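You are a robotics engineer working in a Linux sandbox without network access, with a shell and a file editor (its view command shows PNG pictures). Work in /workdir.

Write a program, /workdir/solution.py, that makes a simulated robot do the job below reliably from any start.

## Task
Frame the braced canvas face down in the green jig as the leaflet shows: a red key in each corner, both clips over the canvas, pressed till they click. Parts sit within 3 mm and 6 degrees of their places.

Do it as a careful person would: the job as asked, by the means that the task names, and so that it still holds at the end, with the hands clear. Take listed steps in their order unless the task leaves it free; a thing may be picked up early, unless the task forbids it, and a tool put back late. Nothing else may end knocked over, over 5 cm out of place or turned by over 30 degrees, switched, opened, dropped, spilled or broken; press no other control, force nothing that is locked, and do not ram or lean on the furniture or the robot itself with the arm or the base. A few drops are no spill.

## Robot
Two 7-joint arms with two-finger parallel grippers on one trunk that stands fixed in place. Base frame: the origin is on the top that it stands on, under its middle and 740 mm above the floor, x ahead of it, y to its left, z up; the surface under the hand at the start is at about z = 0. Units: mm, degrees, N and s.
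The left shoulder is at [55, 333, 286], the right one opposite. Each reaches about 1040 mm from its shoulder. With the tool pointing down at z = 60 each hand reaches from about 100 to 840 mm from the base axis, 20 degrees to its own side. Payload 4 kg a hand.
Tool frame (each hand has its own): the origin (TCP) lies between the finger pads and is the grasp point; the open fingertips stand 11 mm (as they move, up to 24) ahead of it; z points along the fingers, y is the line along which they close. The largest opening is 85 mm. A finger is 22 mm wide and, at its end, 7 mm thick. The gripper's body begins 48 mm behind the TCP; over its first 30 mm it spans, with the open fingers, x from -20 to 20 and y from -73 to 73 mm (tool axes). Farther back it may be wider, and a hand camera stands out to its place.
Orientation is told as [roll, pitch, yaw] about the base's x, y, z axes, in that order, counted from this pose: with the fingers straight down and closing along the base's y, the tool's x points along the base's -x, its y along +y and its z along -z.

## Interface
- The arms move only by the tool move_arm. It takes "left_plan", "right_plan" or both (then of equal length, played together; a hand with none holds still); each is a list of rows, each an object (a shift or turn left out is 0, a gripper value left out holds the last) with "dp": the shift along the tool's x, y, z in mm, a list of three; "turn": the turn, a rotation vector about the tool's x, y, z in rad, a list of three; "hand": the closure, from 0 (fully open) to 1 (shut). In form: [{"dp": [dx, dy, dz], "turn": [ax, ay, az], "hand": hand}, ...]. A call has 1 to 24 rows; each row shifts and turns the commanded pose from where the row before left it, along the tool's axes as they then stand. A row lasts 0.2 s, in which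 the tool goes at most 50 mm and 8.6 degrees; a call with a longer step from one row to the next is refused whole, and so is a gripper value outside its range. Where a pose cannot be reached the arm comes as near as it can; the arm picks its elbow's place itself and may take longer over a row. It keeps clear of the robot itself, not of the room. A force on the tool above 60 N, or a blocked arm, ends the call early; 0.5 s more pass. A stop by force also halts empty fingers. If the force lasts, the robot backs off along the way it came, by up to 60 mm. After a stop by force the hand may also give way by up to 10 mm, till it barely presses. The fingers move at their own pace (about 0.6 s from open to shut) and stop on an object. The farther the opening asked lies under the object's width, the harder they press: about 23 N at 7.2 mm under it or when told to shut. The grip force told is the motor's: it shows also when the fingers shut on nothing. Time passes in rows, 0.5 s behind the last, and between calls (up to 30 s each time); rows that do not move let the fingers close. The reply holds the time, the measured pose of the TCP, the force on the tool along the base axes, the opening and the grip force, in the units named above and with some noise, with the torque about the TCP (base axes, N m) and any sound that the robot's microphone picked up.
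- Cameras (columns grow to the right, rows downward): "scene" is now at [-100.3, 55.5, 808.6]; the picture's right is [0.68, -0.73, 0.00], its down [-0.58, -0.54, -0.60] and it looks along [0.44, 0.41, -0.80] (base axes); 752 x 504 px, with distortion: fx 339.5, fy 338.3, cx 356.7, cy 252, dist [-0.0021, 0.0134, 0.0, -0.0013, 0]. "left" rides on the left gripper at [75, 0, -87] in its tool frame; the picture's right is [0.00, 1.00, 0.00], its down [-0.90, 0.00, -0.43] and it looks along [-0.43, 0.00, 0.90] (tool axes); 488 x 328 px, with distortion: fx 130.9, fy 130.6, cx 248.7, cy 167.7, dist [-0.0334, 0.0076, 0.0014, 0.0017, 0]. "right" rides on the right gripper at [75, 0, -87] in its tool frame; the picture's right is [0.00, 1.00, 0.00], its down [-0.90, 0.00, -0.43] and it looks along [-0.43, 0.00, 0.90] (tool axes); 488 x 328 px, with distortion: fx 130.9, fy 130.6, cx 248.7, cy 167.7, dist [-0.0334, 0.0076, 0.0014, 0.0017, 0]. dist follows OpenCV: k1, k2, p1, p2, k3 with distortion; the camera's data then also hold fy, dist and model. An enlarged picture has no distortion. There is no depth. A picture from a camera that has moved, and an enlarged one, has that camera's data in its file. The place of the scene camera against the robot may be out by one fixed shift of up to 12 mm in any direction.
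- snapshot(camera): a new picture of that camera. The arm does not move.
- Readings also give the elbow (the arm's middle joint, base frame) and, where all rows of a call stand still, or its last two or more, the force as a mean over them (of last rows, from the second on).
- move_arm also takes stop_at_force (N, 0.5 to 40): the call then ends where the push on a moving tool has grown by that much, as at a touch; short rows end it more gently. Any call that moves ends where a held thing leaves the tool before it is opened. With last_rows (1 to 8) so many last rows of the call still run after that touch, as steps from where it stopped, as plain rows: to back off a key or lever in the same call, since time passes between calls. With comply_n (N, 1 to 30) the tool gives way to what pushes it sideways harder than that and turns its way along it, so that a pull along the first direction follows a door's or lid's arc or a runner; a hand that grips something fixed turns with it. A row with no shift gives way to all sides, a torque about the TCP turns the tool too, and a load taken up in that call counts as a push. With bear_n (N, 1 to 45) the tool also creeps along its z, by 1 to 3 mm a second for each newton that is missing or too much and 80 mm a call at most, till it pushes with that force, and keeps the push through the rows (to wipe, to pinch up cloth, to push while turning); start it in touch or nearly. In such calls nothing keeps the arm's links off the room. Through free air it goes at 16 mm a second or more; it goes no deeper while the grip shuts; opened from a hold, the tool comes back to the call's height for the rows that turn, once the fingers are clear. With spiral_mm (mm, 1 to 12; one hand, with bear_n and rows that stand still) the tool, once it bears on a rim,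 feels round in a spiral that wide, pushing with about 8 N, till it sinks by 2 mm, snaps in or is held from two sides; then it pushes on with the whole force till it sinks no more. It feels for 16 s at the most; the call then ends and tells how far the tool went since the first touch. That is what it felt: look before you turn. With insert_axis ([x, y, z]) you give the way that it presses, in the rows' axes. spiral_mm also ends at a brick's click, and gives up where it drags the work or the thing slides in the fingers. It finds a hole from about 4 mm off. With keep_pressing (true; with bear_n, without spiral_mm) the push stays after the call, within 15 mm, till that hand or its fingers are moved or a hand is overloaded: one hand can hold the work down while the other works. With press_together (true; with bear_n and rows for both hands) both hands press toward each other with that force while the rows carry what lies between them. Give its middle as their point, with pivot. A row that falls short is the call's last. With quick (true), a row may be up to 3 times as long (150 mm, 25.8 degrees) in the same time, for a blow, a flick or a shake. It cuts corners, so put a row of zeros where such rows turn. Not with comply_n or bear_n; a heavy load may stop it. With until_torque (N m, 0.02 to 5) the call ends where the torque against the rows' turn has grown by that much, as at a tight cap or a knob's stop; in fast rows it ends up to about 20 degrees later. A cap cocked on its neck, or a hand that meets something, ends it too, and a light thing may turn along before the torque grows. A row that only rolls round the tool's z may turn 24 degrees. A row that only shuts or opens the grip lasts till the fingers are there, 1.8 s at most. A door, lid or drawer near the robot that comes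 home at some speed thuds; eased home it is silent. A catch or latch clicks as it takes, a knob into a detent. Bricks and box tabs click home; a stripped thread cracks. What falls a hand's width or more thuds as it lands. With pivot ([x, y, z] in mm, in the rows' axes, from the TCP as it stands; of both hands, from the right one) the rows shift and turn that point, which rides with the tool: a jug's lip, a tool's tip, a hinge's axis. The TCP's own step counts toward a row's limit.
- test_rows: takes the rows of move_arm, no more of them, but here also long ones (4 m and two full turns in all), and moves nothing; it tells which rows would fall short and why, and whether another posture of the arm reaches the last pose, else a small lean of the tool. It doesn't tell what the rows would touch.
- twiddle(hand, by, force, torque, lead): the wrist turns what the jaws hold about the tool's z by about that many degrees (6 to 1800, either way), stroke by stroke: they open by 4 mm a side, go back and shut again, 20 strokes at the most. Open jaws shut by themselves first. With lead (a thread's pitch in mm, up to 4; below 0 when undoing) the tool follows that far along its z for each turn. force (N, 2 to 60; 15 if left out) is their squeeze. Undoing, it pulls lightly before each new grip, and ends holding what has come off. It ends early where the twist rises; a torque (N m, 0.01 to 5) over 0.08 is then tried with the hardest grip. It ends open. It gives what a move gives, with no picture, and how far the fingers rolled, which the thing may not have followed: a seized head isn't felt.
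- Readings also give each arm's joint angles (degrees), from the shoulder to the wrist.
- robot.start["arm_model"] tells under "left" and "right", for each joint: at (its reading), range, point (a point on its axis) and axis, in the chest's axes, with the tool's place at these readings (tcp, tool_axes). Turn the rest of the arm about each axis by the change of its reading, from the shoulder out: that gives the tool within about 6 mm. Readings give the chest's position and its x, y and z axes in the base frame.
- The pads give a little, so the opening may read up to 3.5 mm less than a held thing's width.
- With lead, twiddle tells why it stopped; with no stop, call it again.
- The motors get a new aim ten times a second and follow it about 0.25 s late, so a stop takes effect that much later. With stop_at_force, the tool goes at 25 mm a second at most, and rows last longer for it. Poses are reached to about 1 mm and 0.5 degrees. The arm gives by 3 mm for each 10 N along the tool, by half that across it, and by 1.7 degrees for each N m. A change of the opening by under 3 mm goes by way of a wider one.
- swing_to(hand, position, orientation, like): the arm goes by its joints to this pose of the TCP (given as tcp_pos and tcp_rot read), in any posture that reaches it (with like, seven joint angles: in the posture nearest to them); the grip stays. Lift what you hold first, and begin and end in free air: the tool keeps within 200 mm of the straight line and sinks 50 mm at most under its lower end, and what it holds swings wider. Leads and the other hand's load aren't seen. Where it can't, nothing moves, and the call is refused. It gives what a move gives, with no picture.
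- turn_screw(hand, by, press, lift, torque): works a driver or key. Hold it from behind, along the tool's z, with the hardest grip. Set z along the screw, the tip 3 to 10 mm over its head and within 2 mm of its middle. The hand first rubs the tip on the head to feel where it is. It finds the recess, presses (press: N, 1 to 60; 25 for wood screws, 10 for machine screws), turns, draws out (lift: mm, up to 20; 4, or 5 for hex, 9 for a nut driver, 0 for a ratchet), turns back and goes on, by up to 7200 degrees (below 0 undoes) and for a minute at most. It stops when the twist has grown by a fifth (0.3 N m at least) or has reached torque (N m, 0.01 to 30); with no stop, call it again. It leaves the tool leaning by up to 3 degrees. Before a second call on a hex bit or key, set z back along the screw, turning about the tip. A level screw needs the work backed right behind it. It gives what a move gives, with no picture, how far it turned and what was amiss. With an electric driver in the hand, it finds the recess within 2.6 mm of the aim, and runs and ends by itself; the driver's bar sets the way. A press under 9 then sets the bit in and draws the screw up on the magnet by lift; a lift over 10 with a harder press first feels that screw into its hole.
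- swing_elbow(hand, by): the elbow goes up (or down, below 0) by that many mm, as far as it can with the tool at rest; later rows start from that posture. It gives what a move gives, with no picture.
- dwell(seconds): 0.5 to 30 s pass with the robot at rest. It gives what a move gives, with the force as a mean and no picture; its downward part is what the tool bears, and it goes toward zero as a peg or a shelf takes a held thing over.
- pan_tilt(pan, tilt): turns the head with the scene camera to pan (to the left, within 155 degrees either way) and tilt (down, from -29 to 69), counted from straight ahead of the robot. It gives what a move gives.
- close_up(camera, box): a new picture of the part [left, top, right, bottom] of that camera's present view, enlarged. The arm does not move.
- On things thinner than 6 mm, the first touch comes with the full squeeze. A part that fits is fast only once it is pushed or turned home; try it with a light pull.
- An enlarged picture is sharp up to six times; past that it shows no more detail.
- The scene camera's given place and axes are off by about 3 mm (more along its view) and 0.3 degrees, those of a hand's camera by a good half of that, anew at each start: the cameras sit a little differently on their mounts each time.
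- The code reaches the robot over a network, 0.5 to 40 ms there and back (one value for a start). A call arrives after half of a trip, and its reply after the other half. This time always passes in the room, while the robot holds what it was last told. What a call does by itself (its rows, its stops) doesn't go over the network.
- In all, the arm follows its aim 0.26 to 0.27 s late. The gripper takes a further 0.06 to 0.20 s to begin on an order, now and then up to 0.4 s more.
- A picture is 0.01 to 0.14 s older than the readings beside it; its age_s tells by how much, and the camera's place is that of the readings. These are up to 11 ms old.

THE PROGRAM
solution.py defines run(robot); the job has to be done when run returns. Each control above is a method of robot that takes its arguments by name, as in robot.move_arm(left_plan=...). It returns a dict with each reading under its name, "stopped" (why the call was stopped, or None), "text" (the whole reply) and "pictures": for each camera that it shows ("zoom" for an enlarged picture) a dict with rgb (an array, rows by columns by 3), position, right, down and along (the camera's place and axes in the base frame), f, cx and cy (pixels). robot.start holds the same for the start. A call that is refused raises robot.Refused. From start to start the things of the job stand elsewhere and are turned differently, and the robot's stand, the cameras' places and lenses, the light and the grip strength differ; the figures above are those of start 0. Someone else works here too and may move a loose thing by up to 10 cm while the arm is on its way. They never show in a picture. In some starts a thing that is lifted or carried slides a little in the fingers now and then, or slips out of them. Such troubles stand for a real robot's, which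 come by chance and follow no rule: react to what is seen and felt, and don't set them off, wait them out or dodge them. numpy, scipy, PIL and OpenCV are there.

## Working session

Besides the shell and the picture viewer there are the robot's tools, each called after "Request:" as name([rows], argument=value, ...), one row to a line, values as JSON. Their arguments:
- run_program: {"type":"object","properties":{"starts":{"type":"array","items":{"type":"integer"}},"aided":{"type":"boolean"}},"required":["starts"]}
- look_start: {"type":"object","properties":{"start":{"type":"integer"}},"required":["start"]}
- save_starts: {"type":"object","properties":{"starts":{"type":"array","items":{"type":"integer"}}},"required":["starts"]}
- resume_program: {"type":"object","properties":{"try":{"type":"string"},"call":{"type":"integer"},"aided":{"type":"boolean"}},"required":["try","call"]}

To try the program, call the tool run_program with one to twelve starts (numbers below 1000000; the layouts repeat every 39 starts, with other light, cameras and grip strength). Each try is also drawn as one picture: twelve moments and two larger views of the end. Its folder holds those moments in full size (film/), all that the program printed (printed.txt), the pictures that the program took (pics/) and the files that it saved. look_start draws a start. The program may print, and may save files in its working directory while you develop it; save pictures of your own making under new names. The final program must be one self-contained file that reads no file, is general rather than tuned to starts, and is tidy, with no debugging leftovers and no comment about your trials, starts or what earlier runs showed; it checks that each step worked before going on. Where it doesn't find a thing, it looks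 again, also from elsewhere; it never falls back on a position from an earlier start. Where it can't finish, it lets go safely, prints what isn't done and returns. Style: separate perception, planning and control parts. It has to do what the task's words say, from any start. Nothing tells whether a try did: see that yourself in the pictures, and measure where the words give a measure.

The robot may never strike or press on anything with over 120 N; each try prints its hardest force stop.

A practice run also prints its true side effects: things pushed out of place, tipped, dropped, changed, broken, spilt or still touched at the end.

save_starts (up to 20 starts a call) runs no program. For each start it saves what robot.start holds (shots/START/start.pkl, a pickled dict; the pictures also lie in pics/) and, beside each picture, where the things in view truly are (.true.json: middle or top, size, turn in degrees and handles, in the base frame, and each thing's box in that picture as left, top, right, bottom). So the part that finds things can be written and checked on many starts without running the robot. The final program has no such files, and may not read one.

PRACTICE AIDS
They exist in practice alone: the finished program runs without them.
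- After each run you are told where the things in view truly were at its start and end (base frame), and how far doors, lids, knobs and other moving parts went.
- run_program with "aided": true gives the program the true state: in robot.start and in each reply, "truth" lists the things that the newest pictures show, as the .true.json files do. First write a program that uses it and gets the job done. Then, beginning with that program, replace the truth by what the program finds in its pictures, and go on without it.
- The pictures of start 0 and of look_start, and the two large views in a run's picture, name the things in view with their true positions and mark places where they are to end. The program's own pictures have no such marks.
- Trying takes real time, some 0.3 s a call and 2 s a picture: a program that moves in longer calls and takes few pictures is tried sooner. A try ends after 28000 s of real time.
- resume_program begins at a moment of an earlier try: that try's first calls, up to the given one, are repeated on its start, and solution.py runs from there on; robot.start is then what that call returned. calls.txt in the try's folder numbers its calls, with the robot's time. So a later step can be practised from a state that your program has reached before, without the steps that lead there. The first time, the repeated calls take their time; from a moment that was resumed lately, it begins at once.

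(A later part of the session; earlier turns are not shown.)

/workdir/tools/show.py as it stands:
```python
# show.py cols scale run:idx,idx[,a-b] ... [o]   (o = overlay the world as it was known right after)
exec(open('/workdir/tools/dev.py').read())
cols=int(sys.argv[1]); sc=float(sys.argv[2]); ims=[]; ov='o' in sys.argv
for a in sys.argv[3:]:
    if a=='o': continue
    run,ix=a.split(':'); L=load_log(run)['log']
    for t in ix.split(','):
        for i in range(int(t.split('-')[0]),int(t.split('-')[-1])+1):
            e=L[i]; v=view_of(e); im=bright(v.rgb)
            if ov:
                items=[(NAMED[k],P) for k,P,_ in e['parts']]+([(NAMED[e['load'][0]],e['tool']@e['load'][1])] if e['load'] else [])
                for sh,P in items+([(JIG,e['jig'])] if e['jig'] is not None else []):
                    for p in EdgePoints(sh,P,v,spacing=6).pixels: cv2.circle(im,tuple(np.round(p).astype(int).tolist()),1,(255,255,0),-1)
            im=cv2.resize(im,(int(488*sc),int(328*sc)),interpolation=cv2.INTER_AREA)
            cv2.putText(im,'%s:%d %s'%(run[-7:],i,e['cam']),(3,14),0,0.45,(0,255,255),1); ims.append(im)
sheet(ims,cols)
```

```bash
cd /workdir; awk '/\[ 606/{f=1} f' runs/022_start45/trace.txt | cut -c1-170 | head -30; timeout 100 python3 tools/show.py 3 1 022_start41:3-8,31,32,33 o; grep -n "FOUND\|rec long" runs/0[12][0-9]_start41/trace.txt | cut -c1-150 | head -20
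```

```text
[ 606|247]   lower left -15.5 part-seat (-0.7 -11.7 -10.2|-0.0 0.0 0.0) F [ 0.2 -0.8  0.2]
[ 610|251]   rec short moulding NO (187.6 646.2 0.3|-88.9) d (-0.9 -6.6 0.3|2.7) 0.70: alt 0.38 0.37 0.55 0.49 [114]
[ 610|252]   rec short moulding NO (187.0 645.2 -0.6|-89.0) d (0.1 -7.1 -0.6|2.6) 0.79:0.56 alt 0.13 0.13 0.54 0.22 [115]
[ 610|252]   rec short moulding NO (187.6 646.2 0.3|-88.9) d (-0.7 -6.5 0.3|2.6) 0.70: alt 0.39 0.37 0.54 0.49 [114]
[ 610|253]   rec short moulding NO (187.0 645.2 -0.6|-89.0) d (0.3 -7.1 -0.6|2.5) 0.79:0.56 alt 0.15 0.13 0.54 0.20 [116]
[ 610|253]   rec short moulding NO (-77.5 537.9 0.4|89.6) d (-3.9 -3.0 0.4|-0.0) 0.59: alt 0.12 0.14 0.47 0.29 [114]
[ 610|255]   rec short moulding NO (-81.0 545.5 -0.2|89.7) d (3.7 0.5 -0.2|0.1) 0.44:0.07 0.09 alt 0.02 0.02 0.31 0.13 [117, 118]
[ 610|255]   rec short moulding NO (187.5 645.9 0.2|-88.9) d (-0.0 -0.0 0.2|0.0) 0.71: alt 0.36 0.36 0.55 0.49 [114]
[ 610|257]   rec short moulding NO (185.9 645.0 -1.8|-89.0) d (0.9 -1.6 -1.8|-0.1) 0.86:0.60 alt 0.20 0.21 0.61 0.37 [119, 120]
[ 610|257]   rec short moulding NO (187.5 646.1 0.2|-88.9) d (-3.5 0.0 0.2|-0.1) 0.70: alt 0.36 0.36 0.56 0.49 [114]
[ 610|259]   rec short moulding NO (185.9 645.0 -1.7|-89.0) d (-2.4 -1.5 -1.7|-0.2) 0.87:0.60 alt 0.21 0.21 0.62 0.37 [121, 122]
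[ 610|259]   rec short moulding NO (187.5 646.0 0.2|-88.9) d (0.2 0.0 0.2|-0.0) 0.70: alt 0.36 0.36 0.55 0.49 [114]
[ 610|261]   rec short moulding NO (186.0 645.0 -1.8|-89.0) d (1.1 -1.5 -1.8|-0.1) 0.86:0.60 alt 0.21 0.21 0.61 0.37 [123, 124]
[ 629|264]   rec short moulding NO (188.5 645.6 1.1|-89.1) d (-0.1 -3.5 1.1|0.2) 0.76:  [114, 126]
[ 629|264]   rec short moulding NO (188.5 645.7 1.1|-89.1) d (0.2 -3.6 1.1|0.1) 0.76:  [114, 126]
[ 629|264]   rec short moulding NO (188.5 645.6 1.1|-89.1) d (-0.0 0.0 1.1|0.0) 0.76:  [114, 126]
[ 629|264]   rec short moulding NO (188.5 645.7 1.1|-89.1) d (0.3 -3.6 1.1|0.1) 0.76:  [114, 126]
[ 629|264]   rec short moulding NO (188.5 645.6 1.1|-89.1) d (-0.1 -0.0 1.1|-0.0) 0.76:  [114, 126]
[ 629|264]   rec short moulding NO (188.5 645.6 1.1|-89.1) d (-0.1 0.0 1.1|0.0) 0.76:  [114, 126]
[ 629|264]   rec short moulding NO (188.4 646.3 1.0|-89.1) d (15.3 -0.1 1.0|-0.1) 0.76:  [114, 126]
[ 629|265]   rec short moulding NO (189.4 647.3 -0.7|-88.9) d (14.4 0.9 -0.7|0.0) 0.86:0.65 alt 0.33 0.29 0.74 0.48 [127]
[ 629|265]   rec short moulding NO (188.7 630.3 1.1|-89.1) d (0.1 -0.0 1.1|-0.0) 0.59: alt 0.34 0.33 0.53 0.43 [114, 126]
[ 629|266]   rec short moulding NO (189.3 630.6 0.2|-89.0) d (-0.2 0.6 0.2|0.1) 0.61:0.11 alt 0.35 0.32 0.64 0.47 [128]
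[ 629|266]   rec short moulding NO (188.0 672.8 1.1|-89.0) d (7.7 -0.0 1.1|-0.0) 0.54: alt 0.32 0.30 0.46 0.45 [114, 126]
[ 629|267]   rec short moulding NO (188.6 672.7 0.1|-88.9) d (7.9 0.6 0.1|0.1) 0.49:0.02 alt 0.27 0.23 0.48 0.47 [129]
[ 648|269]   rec short moulding NO (316.9 367.3 33.8|89.9) d (0.6 -4.0 -0.2|0.0) 0.72: alt 0.24 0.28 0.60 0.46 [114, 126, 130]
[ 648|271]   rec short moulding NO (316.7 367.2 33.5|89.9) d (0.5 -3.8 -0.5|0.0) 0.69:0.00 0.72 alt 0.28 0.32 0.62 0.58 [131, 132]
[ 648|271]   rec short moulding NO (316.9 367.3 33.8|89.9) d (0.5 -4.0 -0.2|0.0) 0.72: alt 0.24 0.28 0.60 0.46 [114, 126, 130]
[ 648|271]   rec short moulding NO (316.9 367.3 33.8|89.9) d (0.6 -4.0 -0.2|0.0) 0.72: alt 0.24 0.28 0.60 0.46 [114, 126, 130]
[ 648|271]   rec short moulding NO (316.9 367.3 33.8|89.9) d (-0.0 0.0 -0.2|-0.0) 0.72: alt 0.26 0.17 0.60 0.46 [114, 126, 130]
runs/021_start41/trace.txt:10:[  73| 38]   rec long moulding NO (100.2 613.2 -1.0|167.9) d (0.1 -0.0 -1.0|-0.0) 0.59:0.50  3..29
runs/021_start41/trace.txt:11:[  73| 40]   rec long moulding OK (106.3 614.7 -0.3|166.3) d (-5.6 -2.7 -0.3|-1.6) 0.78:0.74 0.71  [30, 31]
runs/021_start41/trace.txt:22:[ 187| 58] FOUND False 10 cpu 136
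runs/022_start41/trace.txt:22:[ 201| 58] FOUND False 9 cpu 145
```

```bash
cd /workdir; ls; wc -l src/*.py; ls runs | tail -20; cat tools/build.sh
```

```text
pics
runs
shots
solution.py
src
start0
tools
view
   280 src/00_head.py
   216 src/10_models.py
   295 src/20_fit.py
    84 src/30_search.py
   154 src/35_world.py
   145 src/40_recognition.py
   138 src/50_kinematics.py
   496 src/60_planning.py
   149 src/70_control.py
   120 src/75_eyes.py
   308 src/77_mover.py
   347 src/80_job.py
  2732 total
019_start0
019_start42
019_start45
019_start47
020_start42
020_start43
020_start44
020_start45
020_start49
020_start54
020_start57
020_start58
021_start41
021_start45
021_start49
021_start56
022_start41
022_start45
022_start49
022_start56
#!/bin/bash
# usage: build.sh [final | "python prelude" [hookfile]]
cd /workdir
if [ "$1" = final ]; then cat src/*.py > solution.py; else (cat src/*.py; echo "$1"; cat tools/debug.py; [ -n "$2" ] && cat "$2") > solution.py; fi
python3 -c "import ast;ast.parse(open('solution.py').read())" && python3 -m pyflakes solution.py 2>/dev/null | head
```

View /workdir/view/a.png

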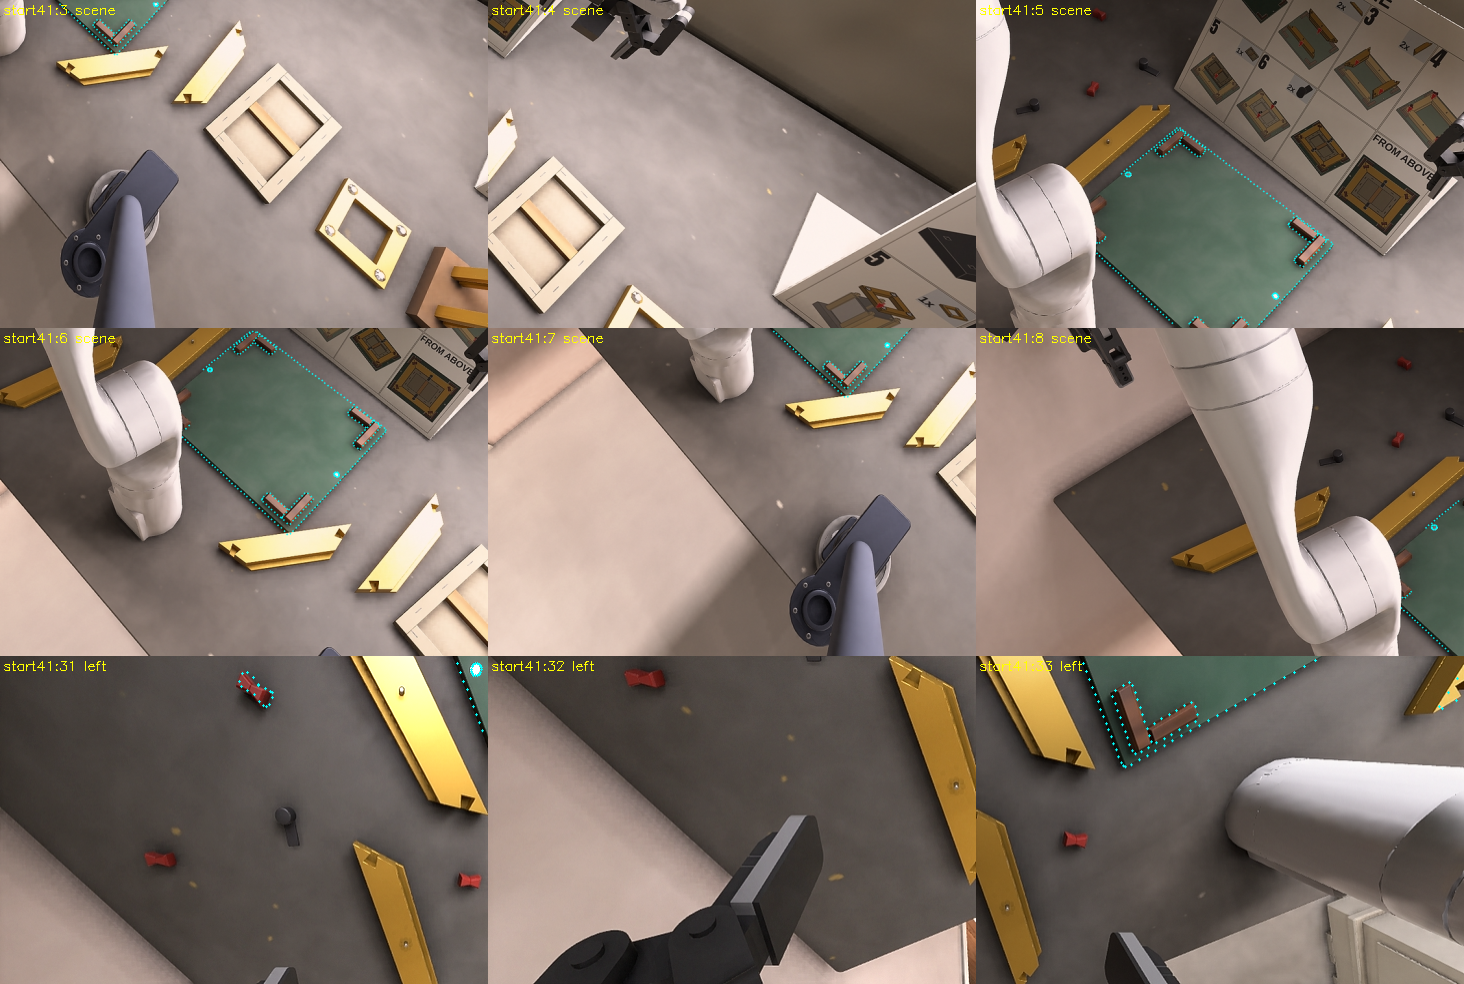

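```bash
cd /workdir; cat src/00_head.py src/10_models.py
```

```text
"""Frames the braced canvas in the green jig, in the order of the leaflet.

Layout of this file: geometry, part models, perception, planning, control, the job.
Lengths are in mm and angles in radians; a pose is a 4 x 4 matrix.
"""
import itertools
import re
from dataclasses import dataclass, replace
from functools import cached_property, lru_cache

import cv2
import numpy as np
from scipy import fft, ndimage
from scipy.optimize import linprog
from scipy.sparse.csgraph import dijkstra
from scipy.spatial import ConvexHull
from scipy.spatial.distance import cdist
from scipy.spatial.transform import Rotation

DEG = np.pi / 180
UP = np.array([0.0, 0.0, 1.0])


class Trouble(Exception):
    """A step did not work out; the message tells why."""


class Hopeless(Trouble):
    """Trying again would not help."""


# ======================================================================================
# Geometry
# ======================================================================================

def rigid(shift=(0, 0, 0), turn=(0, 0, 0)):
    """The pose with this shift and this rotation vector."""
    pose = np.eye(4)
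    pose[:3, :3] = Rotation.from_rotvec(turn).as_matrix()
    pose[:3, 3] = shift
    return pose


def flat(x, y, z=0.0, yaw=0.0):
    """A level pose."""
    return rigid((x, y, z), (0, 0, yaw))


def shifted(pose, by):
    """The pose moved along the base axes."""
    return rigid(by) @ pose


def inverse(pose):
    return np.linalg.inv(pose)


def apply(pose, points):
    return np.asarray(points, float) @ pose[:3, :3].T + pose[:3, 3]


def place_of(pose):
    return pose[:3, 3]


def yaw_of(pose):
    return np.arctan2(pose[1, 0], pose[0, 0])


def turn_of(pose):
    return Rotation.from_matrix(pose[:3, :3]).as_rotvec()


def levelled(pose, z):
    return flat(pose[0, 3], pose[1, 3], z, yaw_of(pose))


def gap_between(a, b):
    """Distance and angle between two poses."""
    return norm(place_of(a) - place_of(b)), norm(turn_of(inverse(a) @ b))


def norm(vectors):
    return np.linalg.norm(vectors, axis=-1)


def unit(vectors):
    return vectors / np.maximum(norm(vectors), 1e-9)[..., None]


def wrap(angle):
    return (angle + np.pi) % (2 * np.pi) - np.pi


def at_height(outline, z):
    return np.c_[outline, np.full(len(outline), float(z))]


def rectangle(x0, x1, y0, y1):
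    x0, x1 = sorted((x0, x1))
    y0, y1 = sorted((y0, y1))
    return np.array([(x0, y0), (x1, y0), (x1, y1), (x0, y1)], float)


def circle(radius, x=0.0, y=0.0, corners=24):
    angles = np.arange(corners) * 2 * np.pi / corners
    return np.c_[x + radius * np.cos(angles), y + radius * np.sin(angles)]


def inset(outline, by):
    """An anticlockwise outline with each side moved inward."""
    along = unit(np.roll(outline, -1, 0) - outline)
    inward = np.c_[-along[:, 1], along[:, 0]]
    before = np.roll(inward, 1, 0)
    return outline + by * (inward + before) / (1 + (inward * before).sum(1))[:, None]


def prism(outline, z0, z1):
    return np.vstack([at_height(outline, z0), at_height(outline, z1)])


class Solid:
    """A convex body, kept as the planes that bound it."""

    def __init__(self, corners, planes=None):
        self.corners = np.asarray(corners, float)
        if planes is None:
            planes = np.unique(ConvexHull(self.corners).equations.round(5), axis=0)
        self.planes = planes

    def moved(self, pose):
        return Solid(apply(pose, self.corners), self.planes @ inverse(pose))

    def grown(self, by):
        return Solid(self.corners, self.planes - [0, 0, 0, by])

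    def points(self, spacing):
        """Points on the lines between the corners."""
        points = np.vstack([np.linspace(a, b, int(norm(b - a) / spacing) + 2)
                            for a, b in itertools.combinations(self.corners, 2)])
        _, kept = np.unique(np.round(points / spacing), axis=0, return_index=True)
        return np.vstack([self.corners, points[kept]])

    def distance(self, points):
        """A lower bound of the distance to the points; below 0 inside."""
        return (points @ self.planes[:, :3].T + self.planes[:, 3]).max(-1)

    def top(self, points):
        """How high the body reaches over each point; 0 beside it."""
        roof = self.planes[self.planes[:, 2] > 0.1]
        z = (-(points[:, :2] @ roof[:, :2].T + roof[:, 3]) / roof[:, 2]).min(1)
        return np.where(self.distance(np.c_[points[:, :2], z]) < 0.01, z, 0)

    def hides(self, points, eye):
        """Whether the body stands between each point and the eye."""
        start = points @ self.planes[:, :3].T + self.planes[:, 3]
        rate = (self.planes[:, :3] @ eye + self.planes[:, 3]) - start
        rate = np.where(np.abs(rate) < 1e-9, 1e-9, rate)
        crossing = -start / rate
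        enter = np.where(rate < 0, crossing, 0).max(1)
        leave = np.where(rate > 0, crossing, 1).min(1)
        return np.maximum(enter, 0) < np.minimum(leave, 1)


class Balls:
    """A body made of balls."""

    def __init__(self, centres, radii):
        self.centres = np.asarray(centres, float)
        self.radii = np.broadcast_to(radii, len(self.centres))

    @classmethod
    def along(cls, start, end, radius):
        count = int(2 * norm(np.subtract(end, start)) / radius) + 2
        return cls(np.linspace(start, end, count), radius)

    @classmethod
    def joined(cls, bodies):
        return cls(np.vstack([body.centres for body in bodies]), np.hstack([body.radii for body in bodies]))

    def distance(self, points):
        return (cdist(points.reshape(-1, 3), self.centres) - self.radii).min(1).reshape(points.shape[:-1])

    def hides(self, points, eye):
        rays, centres = points - eye, self.centres - eye
        length = norm(rays)[:, None]
        ahead = (rays / length) @ centres.T
        nearest = ahead.clip(0, length)
        return np.any((centres ** 2).sum(1) - 2 * nearest * ahead + nearest ** 2 < self.radii ** 2, 1)


class Shape:
    """What a camera sees of a thing (edges) and what it takes up (solids)."""

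    def __init__(self, cue, period=2 * np.pi):
        self.cue = cue                      # the colour measure in which its edges show
        self.period = period                # the turn about z after which it looks the same
        self.details = []                   # (point, radius): the places worth a close look
        self.telling = 1.0                  # the share of that radius within which its edges tell it from others
        self.plan = []                      # (outline, height): what it is sought by from above
        self.edges = np.zeros((0, 4, 3))    # two ends and the normals of the two faces
        self.sharp = np.zeros(0, bool)      # shows also where it is no part of the silhouette
        self.solids = []

    def add_edges(self, a, b, normal_a, normal_b, sharp):
        rows = np.stack(np.broadcast_arrays(a, b, normal_a, normal_b), 1)
        self.edges = np.concatenate([self.edges, rows])
        self.sharp = np.r_[self.sharp, np.full(len(rows), sharp)]

    def add_mark(self, outline, z, closed=True):
        """An outline on a face that looks up."""
        ring = at_height(outline, z)
        ends = (ring, np.roll(ring, -1, 0)) if closed else (ring[:-1], ring[1:])
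        self.add_edges(*ends, UP, UP, True)

    def add_loft(self, rings, sharp_rings=(), sharp_ribs=False):
        """The edges of a body through rings of corners, each anticlockwise about the way to the next."""
        first, last = (unit(np.cross(ring, np.roll(ring, -1, 0)).sum(0)) for ring in (rings[0], rings[-1]))
        sides = [unit(np.cross(np.roll(low, -1, 0) - low, high - low)) for low, high in zip(rings, rings[1:])]
        faces = [-first] + sides + [last]
        for i, ring in enumerate(rings):
            self.add_edges(ring, np.roll(ring, -1, 0), faces[i], faces[i + 1], i in sharp_rings)
        for low, high, side in zip(rings, rings[1:], sides):
            self.add_edges(low, high, np.roll(side, 1, 0), side, sharp_ribs)

    def add_tower(self, levels, sharp_rings=()):
        """A convex body through (outline, height) levels, from the bottom up."""
        rings = [at_height(outline, z) for outline, z in levels]
        self.add_loft(rings, sharp_rings)
        self.solids.append(Solid(np.vstack(rings)))

    def toppled(self, middle, *turns):
        """The same thing as it lies after these turns, with its point `middle` over the origin."""
        pose = rigid(-np.array(middle))
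        for turn in turns:
            pose = rigid(turn=np.multiply(turn, DEG)) @ pose
        pose = shifted(pose, -self.corners_at(pose)[:, 2].min() * UP)
        shape = Shape(self.cue, self.period)
        shape.edges = np.concatenate([apply(pose, self.edges[:, :2]), self.edges[:, 2:] @ pose[:3, :3].T], 1)
        shape.sharp, shape.solids = self.sharp, self.solids_at(pose)
        shape.details = [(apply(pose, point), radius) for point, radius in self.details]
        if self.small:
            shape.plan = [(corners[ConvexHull(corners[:, :2]).vertices, :2], corners[:, 2].mean().round())
                          for corners in (solid.corners for solid in shape.solids)]
        else:
            upper = [np.linspace(a, b, int(abs(b[2] - a[2]) / 18) + 2) for a, b, *normals in shape.edges
                     if max(normal[2] for normal in normals) > 0.6 and norm(b[:2] - a[:2]) > 30]
            shape.plan = [(np.array([a[:2], b[:2]]), 5.5 * round((a[2] + b[2]) / 11))
                          for edge in upper for a, b in zip(edge, edge[1:])]
        return shape

    @cached_property
    def radius(self):
        return norm(self.corners_at(np.eye(4))[:, :2]).max()

    @property
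    def small(self):
        """Whether it has to be seen enlarged to be sure of it."""
        return self.radius < 50

    @property
    def like_turns(self):
        """The turns about z after which it looks the same."""
        return [flat(0, 0, 0, yaw) for yaw in np.arange(0, 2 * np.pi, self.period)]

    @cached_property
    def skin(self):
        """Points all over the shape, no more than a few mm apart."""
        return np.vstack([solid.points(self.radius / 10 + 2) for solid in self.solids])

    def gap_between(self, a, b):
        """Distance and turn between two level poses, leaving out turns after which it looks the same."""
        repeats = 2 * np.pi / self.period
        return norm(place_of(a) - place_of(b)), abs(wrap(repeats * (yaw_of(a) - yaw_of(b)))) / repeats

    def solids_at(self, pose):
        return [solid.moved(pose) for solid in self.solids]

    def corners_at(self, pose):
        return apply(pose, np.vstack([solid.corners for solid in self.solids]))


# ======================================================================================
# Part models. Each part's origin is on its underside, with z up as it lies in the frame.
# ======================================================================================

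BOARD_HALF = (147.4, 121.5)     # the jig's board; x runs along the long mouldings
BOARD_TOP = 12.0
NEST_HALF = (124.9, 99.7)       # the inner faces of its corner blocks
BLOCK_WIDTH, BLOCK_REACH, BLOCK_HEIGHT = 14.0, 40.0, 12.7
BLOCK_BEVEL = (2.0, 3.6)        # inward, downward
SCREW_X, SCREW_RADIUS = 139.0, 4.0

FRAME_HALF = (123.9, 98.5)      # half the lengths of the long and the short mouldings
MOULDING_WIDTH, MOULDING_HEIGHT = 34.0, 22.0
FRAME_TOP = BOARD_TOP + MOULDING_HEIGHT
LIP_WIDTH, LIP_HEIGHT = 7.0, 6.5
POCKET_ALONG = 24.0             # from the tip of a mitre to the middle of its pocket
POCKET = (11.2, 7.0, 4.0)       # reach from the mitre, half width there, half width at the mitre
POCKET_DEPTH = 15.5
PIN_Y, PIN_RADIUS, PIN_HEIGHT = 3.0, 2.5, 7.0

KEY = (10.9, 6.1, 3.35)         # half length, half width at the ends, half width at the waist
KEY_HEIGHT = 15.0
KEY_BEVEL = (1.2, 2.2)          # inward, along the height; it is the same either way up

CANVAS_HALF, CANVAS_HEIGHT = (88.9, 63.5), 14.8
CANVAS_BAR, BRACE_WIDTH, CLOTH = 20.0, 17.8, 1.0

CLIP_RADIUS, CLIP_HEIGHT, CLIP_BEVEL = 7.75, 15.6, 0.45
TONGUE = (30.4, 5.7, 2.0)       # reach along y, half width, thickness

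LEAFLET = (210.0, 145.0, 265.0, 193.0)      # half width, lean of the top edge, height, depth

QUADRANTS = ((1, 1), (-1, 1), (-1, -1), (1, -1))


def jig_shape():
    shape = Shape("green", np.pi)
    (bx, by), (nx, ny) = BOARD_HALF, NEST_HALF
    board = rectangle(-bx, bx, -by, by)
    shape.add_tower([(board, 0), (board, BOARD_TOP)])
    shape.plan = [(board, BOARD_TOP)]
    shape.details = [((sx * nx, sy * ny, BOARD_TOP), 48) for sx, sy in QUADRANTS]
    top = BOARD_TOP + BLOCK_HEIGHT
    for sx, sy in QUADRANTS:
        across = rectangle(sx * nx, sx * (nx + BLOCK_WIDTH),
                           sy * (ny - BLOCK_REACH), sy * (ny + BLOCK_WIDTH))
        along = rectangle(sx * (nx - BLOCK_REACH), sx * nx, sy * ny, sy * (ny + BLOCK_WIDTH))
        for block in (across, along):
            shape.add_tower([(block, BOARD_TOP), (block, top - BLOCK_BEVEL[1]),
                             (inset(block, BLOCK_BEVEL[0]), top)])
    for x in (-SCREW_X, SCREW_X):
        shape.add_mark(circle(SCREW_RADIUS, x, corners=16), BOARD_TOP + 0.3)
    return shape


def mitred(half_length, width):
    """Outline of a moulding whose outer face is at y = -MOULDING_WIDTH / 2."""
    y = -MOULDING_WIDTH / 2
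    return np.array([(-half_length, y), (half_length, y),
                     (half_length - width, y + width), (width - half_length, y + width)])


def moulding_shape(half_length, with_pin):
    shape = Shape("any")
    body = mitred(half_length, MOULDING_WIDTH)
    foot = mitred(half_length, MOULDING_WIDTH + LIP_WIDTH)
    reach, wide, narrow = POCKET
    along, inward = np.array([-1, 1]) / 2 ** 0.5, np.array([-1, -1]) / 2 ** 0.5
    pocket = np.array([body[1] + (POCKET_ALONG + a) * along + b * inward
                       for a, b in ((-narrow, 0), (-wide, reach), (wide, reach), (narrow, 0))])
    end = np.vstack([body[1], pocket, body[2]])
    top = np.vstack([end, end[::-1] * [-1, 1]])
    shape.add_mark(top, MOULDING_HEIGHT)
    shape.plan = [(top, MOULDING_HEIGHT)]
    shape.details = [((s * (half_length - 20), 0, MOULDING_HEIGHT), 38) for s in (-1, 1)]
    shape.telling = 0.44
    shape.solids += [Solid(prism(body, 0, MOULDING_HEIGHT)), Solid(prism(foot, 0, LIP_HEIGHT))]
    if with_pin:
        pin = circle(PIN_RADIUS, 0, PIN_Y, corners=8)
        shape.solids.append(Solid(prism(pin, MOULDING_HEIGHT, MOULDING_HEIGHT + PIN_HEIGHT)))
    return shape


def rolled_moulding(upright, angle):
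    """A moulding that lies on its back, or has rolled from there toward its outer side (-y) by an angle."""
    outer, inner, lip = -MOULDING_WIDTH / 2, MOULDING_WIDTH / 2, MOULDING_WIDTH / 2 + LIP_WIDTH
    profile = np.array([(outer, 0), (lip, 0), (lip, LIP_HEIGHT), (inner, LIP_HEIGHT),
                        (inner, MOULDING_HEIGHT), (outer, MOULDING_HEIGHT)])
    reach = upright.solids[0].corners[:, 0].max() - (profile[:, 0] - outer)
    shape = Shape(upright.cue)
    shape.add_loft([np.c_[-reach, profile], np.c_[reach, profile]], (0, 1), True)
    shape.solids = upright.solids
    shape.details = [((x, 0, MOULDING_HEIGHT / 2), radius) for (x, _, _), radius in upright.details]
    return shape.toppled((0, LIP_WIDTH / 2, MOULDING_HEIGHT / 2), (0, 180, 0), (angle, 0, 0))


def key_shape():
    shape = Shape("red", np.pi)
    a, b, c = KEY
    bow = np.array([(a, -b), (a, b), (0, c), (-a, b), (-a, -b), (0, -c)])
    face, bevel = inset(bow, KEY_BEVEL[0]), KEY_BEVEL[1]
    levels = [(face, 0), (bow, bevel), (bow, KEY_HEIGHT - bevel), (face, KEY_HEIGHT)]
    shape.add_loft([at_height(outline, z) for outline, z in levels])
    shape.plan = [(bow, KEY_HEIGHT / 2)]
    shape.details = [((0, 0, KEY_HEIGHT), 26)]
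    for wing in ([0, 1, 2, 5], [2, 3, 4, 5]):
        shape.solids.append(Solid(np.vstack([at_height(o[wing], z) for o, z in levels])))
    return shape


def canvas_shape():
    shape = Shape("any", np.pi)
    (cx, cy), bar, brace = CANVAS_HALF, CANVAS_BAR, BRACE_WIDTH / 2
    outer, inner = rectangle(-cx, cx, -cy, cy), rectangle(bar - cx, cx - bar, bar - cy, cy - bar)
    shape.plan = [(outline, CANVAS_HEIGHT) for outline in
                  (outer, inner, rectangle(-brace, brace, bar - cy, cy - bar))]
    shape.details = [((sx * (cx - bar), sy * (cy - bar), CANVAS_HEIGHT), 45) for sx, sy in QUADRANTS]
    shape.add_mark(outer, CANVAS_HEIGHT)
    shape.add_mark(inner, CANVAS_HEIGHT)
    shape.solids.append(Solid(prism(outer, 0, CLOTH)))
    shape.solids.append(Solid(prism(rectangle(-brace, brace, -cy, cy), 0, CANVAS_HEIGHT)))
    for s in (-1, 1):
        shape.add_mark(np.array([(s * brace, bar - cy), (s * brace, cy - bar)]), CANVAS_HEIGHT, False)
        for outline in (rectangle(s * cx, s * (cx - bar), -cy, cy),
                        rectangle(-cx, cx, s * cy, s * (cy - bar))):
            shape.solids.append(Solid(prism(outline, 0, CANVAS_HEIGHT)))
    return shape


def clip_shape():
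    shape = Shape("dark")
    knob = circle(CLIP_RADIUS, corners=32)
    shape.add_tower([(knob, 0), (knob, CLIP_HEIGHT - CLIP_BEVEL), (inset(knob, CLIP_BEVEL), CLIP_HEIGHT)], (2,))
    reach, half, thickness = TONGUE
    tongue = rectangle(-half, half, 4, reach)
    shape.add_tower([(tongue, 0.3), (tongue, thickness)])
    shape.plan = [(knob, CLIP_HEIGHT), (rectangle(-half, half, CLIP_RADIUS, reach), thickness)]
    shape.details = [((0, 10, 5), 32)]
    return shape


def leaflet_shape():
    """A board that leans back, away from its foot edge along x, with a prop behind it."""
    shape = Shape("any")
    half, lean, height, depth = LEAFLET
    face = np.array([(-half, 0, 0), (half, 0, 0), (half, lean, height), (-half, lean, height)])
    normal = unit(np.array([0, -height, lean]))
    shape.add_edges(face, np.roll(face, -1, 0), normal, normal, True)
    shape.solids.append(Solid(np.vstack([face, (-half, depth, 0), (half, depth, 0)])))
    return shape


JIG, STANDING_LEAFLET = jig_shape(), leaflet_shape()
SHAPES = {"long moulding": moulding_shape(FRAME_HALF[0], True),
          "short moulding": moulding_shape(FRAME_HALF[1], False),
          "canvas": canvas_shape(), "key": key_shape(), "clip": clip_shape()}

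# Toppled parts. A quarter turn about y that lifts their +x end sets them up again, or a step toward it.
KEY_MIDDLE, CLIP_MIDDLE = (0, 0, KEY_HEIGHT / 2), (0, 0, CLIP_HEIGHT / 2)
KEY_ON_SIDE = SHAPES["key"].toppled(KEY_MIDDLE, (0, 0, 90), (0, 90, 0))
KEY_ON_END = SHAPES["key"].toppled(KEY_MIDDLE, (0, 90, 0))
CLIPS_ON_SIDE = [SHAPES["clip"].toppled(CLIP_MIDDLE, (0, 0, yaw), (0, 90, 0)) for yaw in (-3.7, 183.7)]
CLIP_ON_TOP = SHAPES["clip"].toppled(CLIP_MIDDLE, (0, 180, 0), (0, 0, -90))
ROLLED = {kind: [rolled_moulding(SHAPES[kind], angle) for angle in angles]
          for kind, angles in (("long moulding", (90, 20, -30)), ("short moulding", (90, 0)))}
TOPPLED = {"key": [KEY_ON_SIDE, KEY_ON_END], "clip": CLIPS_ON_SIDE + [CLIP_ON_TOP], **ROLLED}
LIES = {kind: [shape] + TOPPLED.get(kind, []) for kind, shape in SHAPES.items()}


def frame_places():
    """For each kind of part, in the order of the leaflet, its places in the jig."""
    x, y = np.subtract(FRAME_HALF, MOULDING_WIDTH / 2)
    key_x, key_y = np.subtract(FRAME_HALF, POCKET_ALONG / 2 ** 0.5)
    long_ones = [flat(0, -y, BOARD_TOP), flat(0, y, BOARD_TOP, np.pi)]
    return {"long moulding": long_ones,
            "short moulding": [flat(s * x, 0, BOARD_TOP, s * np.pi / 2) for s in (-1, 1)],
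            "key": [flat(sx * key_x, sy * key_y, FRAME_TOP - POCKET_DEPTH, -sx * sy * np.pi / 4)
                    for sx, sy in QUADRANTS],
            "canvas": [flat(0, 0, BOARD_TOP + LIP_HEIGHT)],
            "clip": [pose @ flat(0, PIN_Y, MOULDING_HEIGHT) for pose in long_ones]}


PLACES = frame_places()
CARRIERS = {"key": 2, "canvas": 4, "clip": 1}       # on how many mouldings a part rests

# The gripper, in the tool frame.
FULL_OPENING = 85.3
PAD_HALF_WIDTH, PAD_THICKNESS, PAD_LENGTH = 11.0, 7.0, 38.0


def fingertip(opening):
    """How far the fingertips stand ahead of the TCP; they ride on a parallel linkage."""
    return np.sqrt(57.15 ** 2 - (opening / 2 - 4.9) ** 2) - 32.9


@lru_cache(maxsize=None)
def gripper_solids(opening):
    """The body, the palm, and each finger's pad, back and links."""
    tip, inner = fingertip(opening), opening / 2
    solids = [Solid(prism(rectangle(-38, 38, -43, 43), -142, -62)),
              Solid(prism(rectangle(-20, 20, -30, 30), -62, -48))]
    for s in (-1, 1):
        def slice_at(z, half, y0, y1):
            return at_height(rectangle(-half, half, s * y0, s * y1), z)
        root = tip - PAD_LENGTH
        solids += [
            Solid(np.vstack([slice_at(z, PAD_HALF_WIDTH, inner, inner + PAD_THICKNESS)
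                             for z in (root, tip)])),
            Solid(np.vstack([slice_at(z, 8, inner + 2, inner + 15) for z in (root, tip - 7)])),
            Solid(np.vstack([slice_at(root + 4, 19, inner, inner + 18),
                             slice_at(root - 18, 19, max(inner - 18, 0), inner + 34),
                             slice_at(-62, 19, 0, 66 + opening / 12),
                             slice_at(-85, 19, 0, 66 + opening / 12)]))]
    return solids
```

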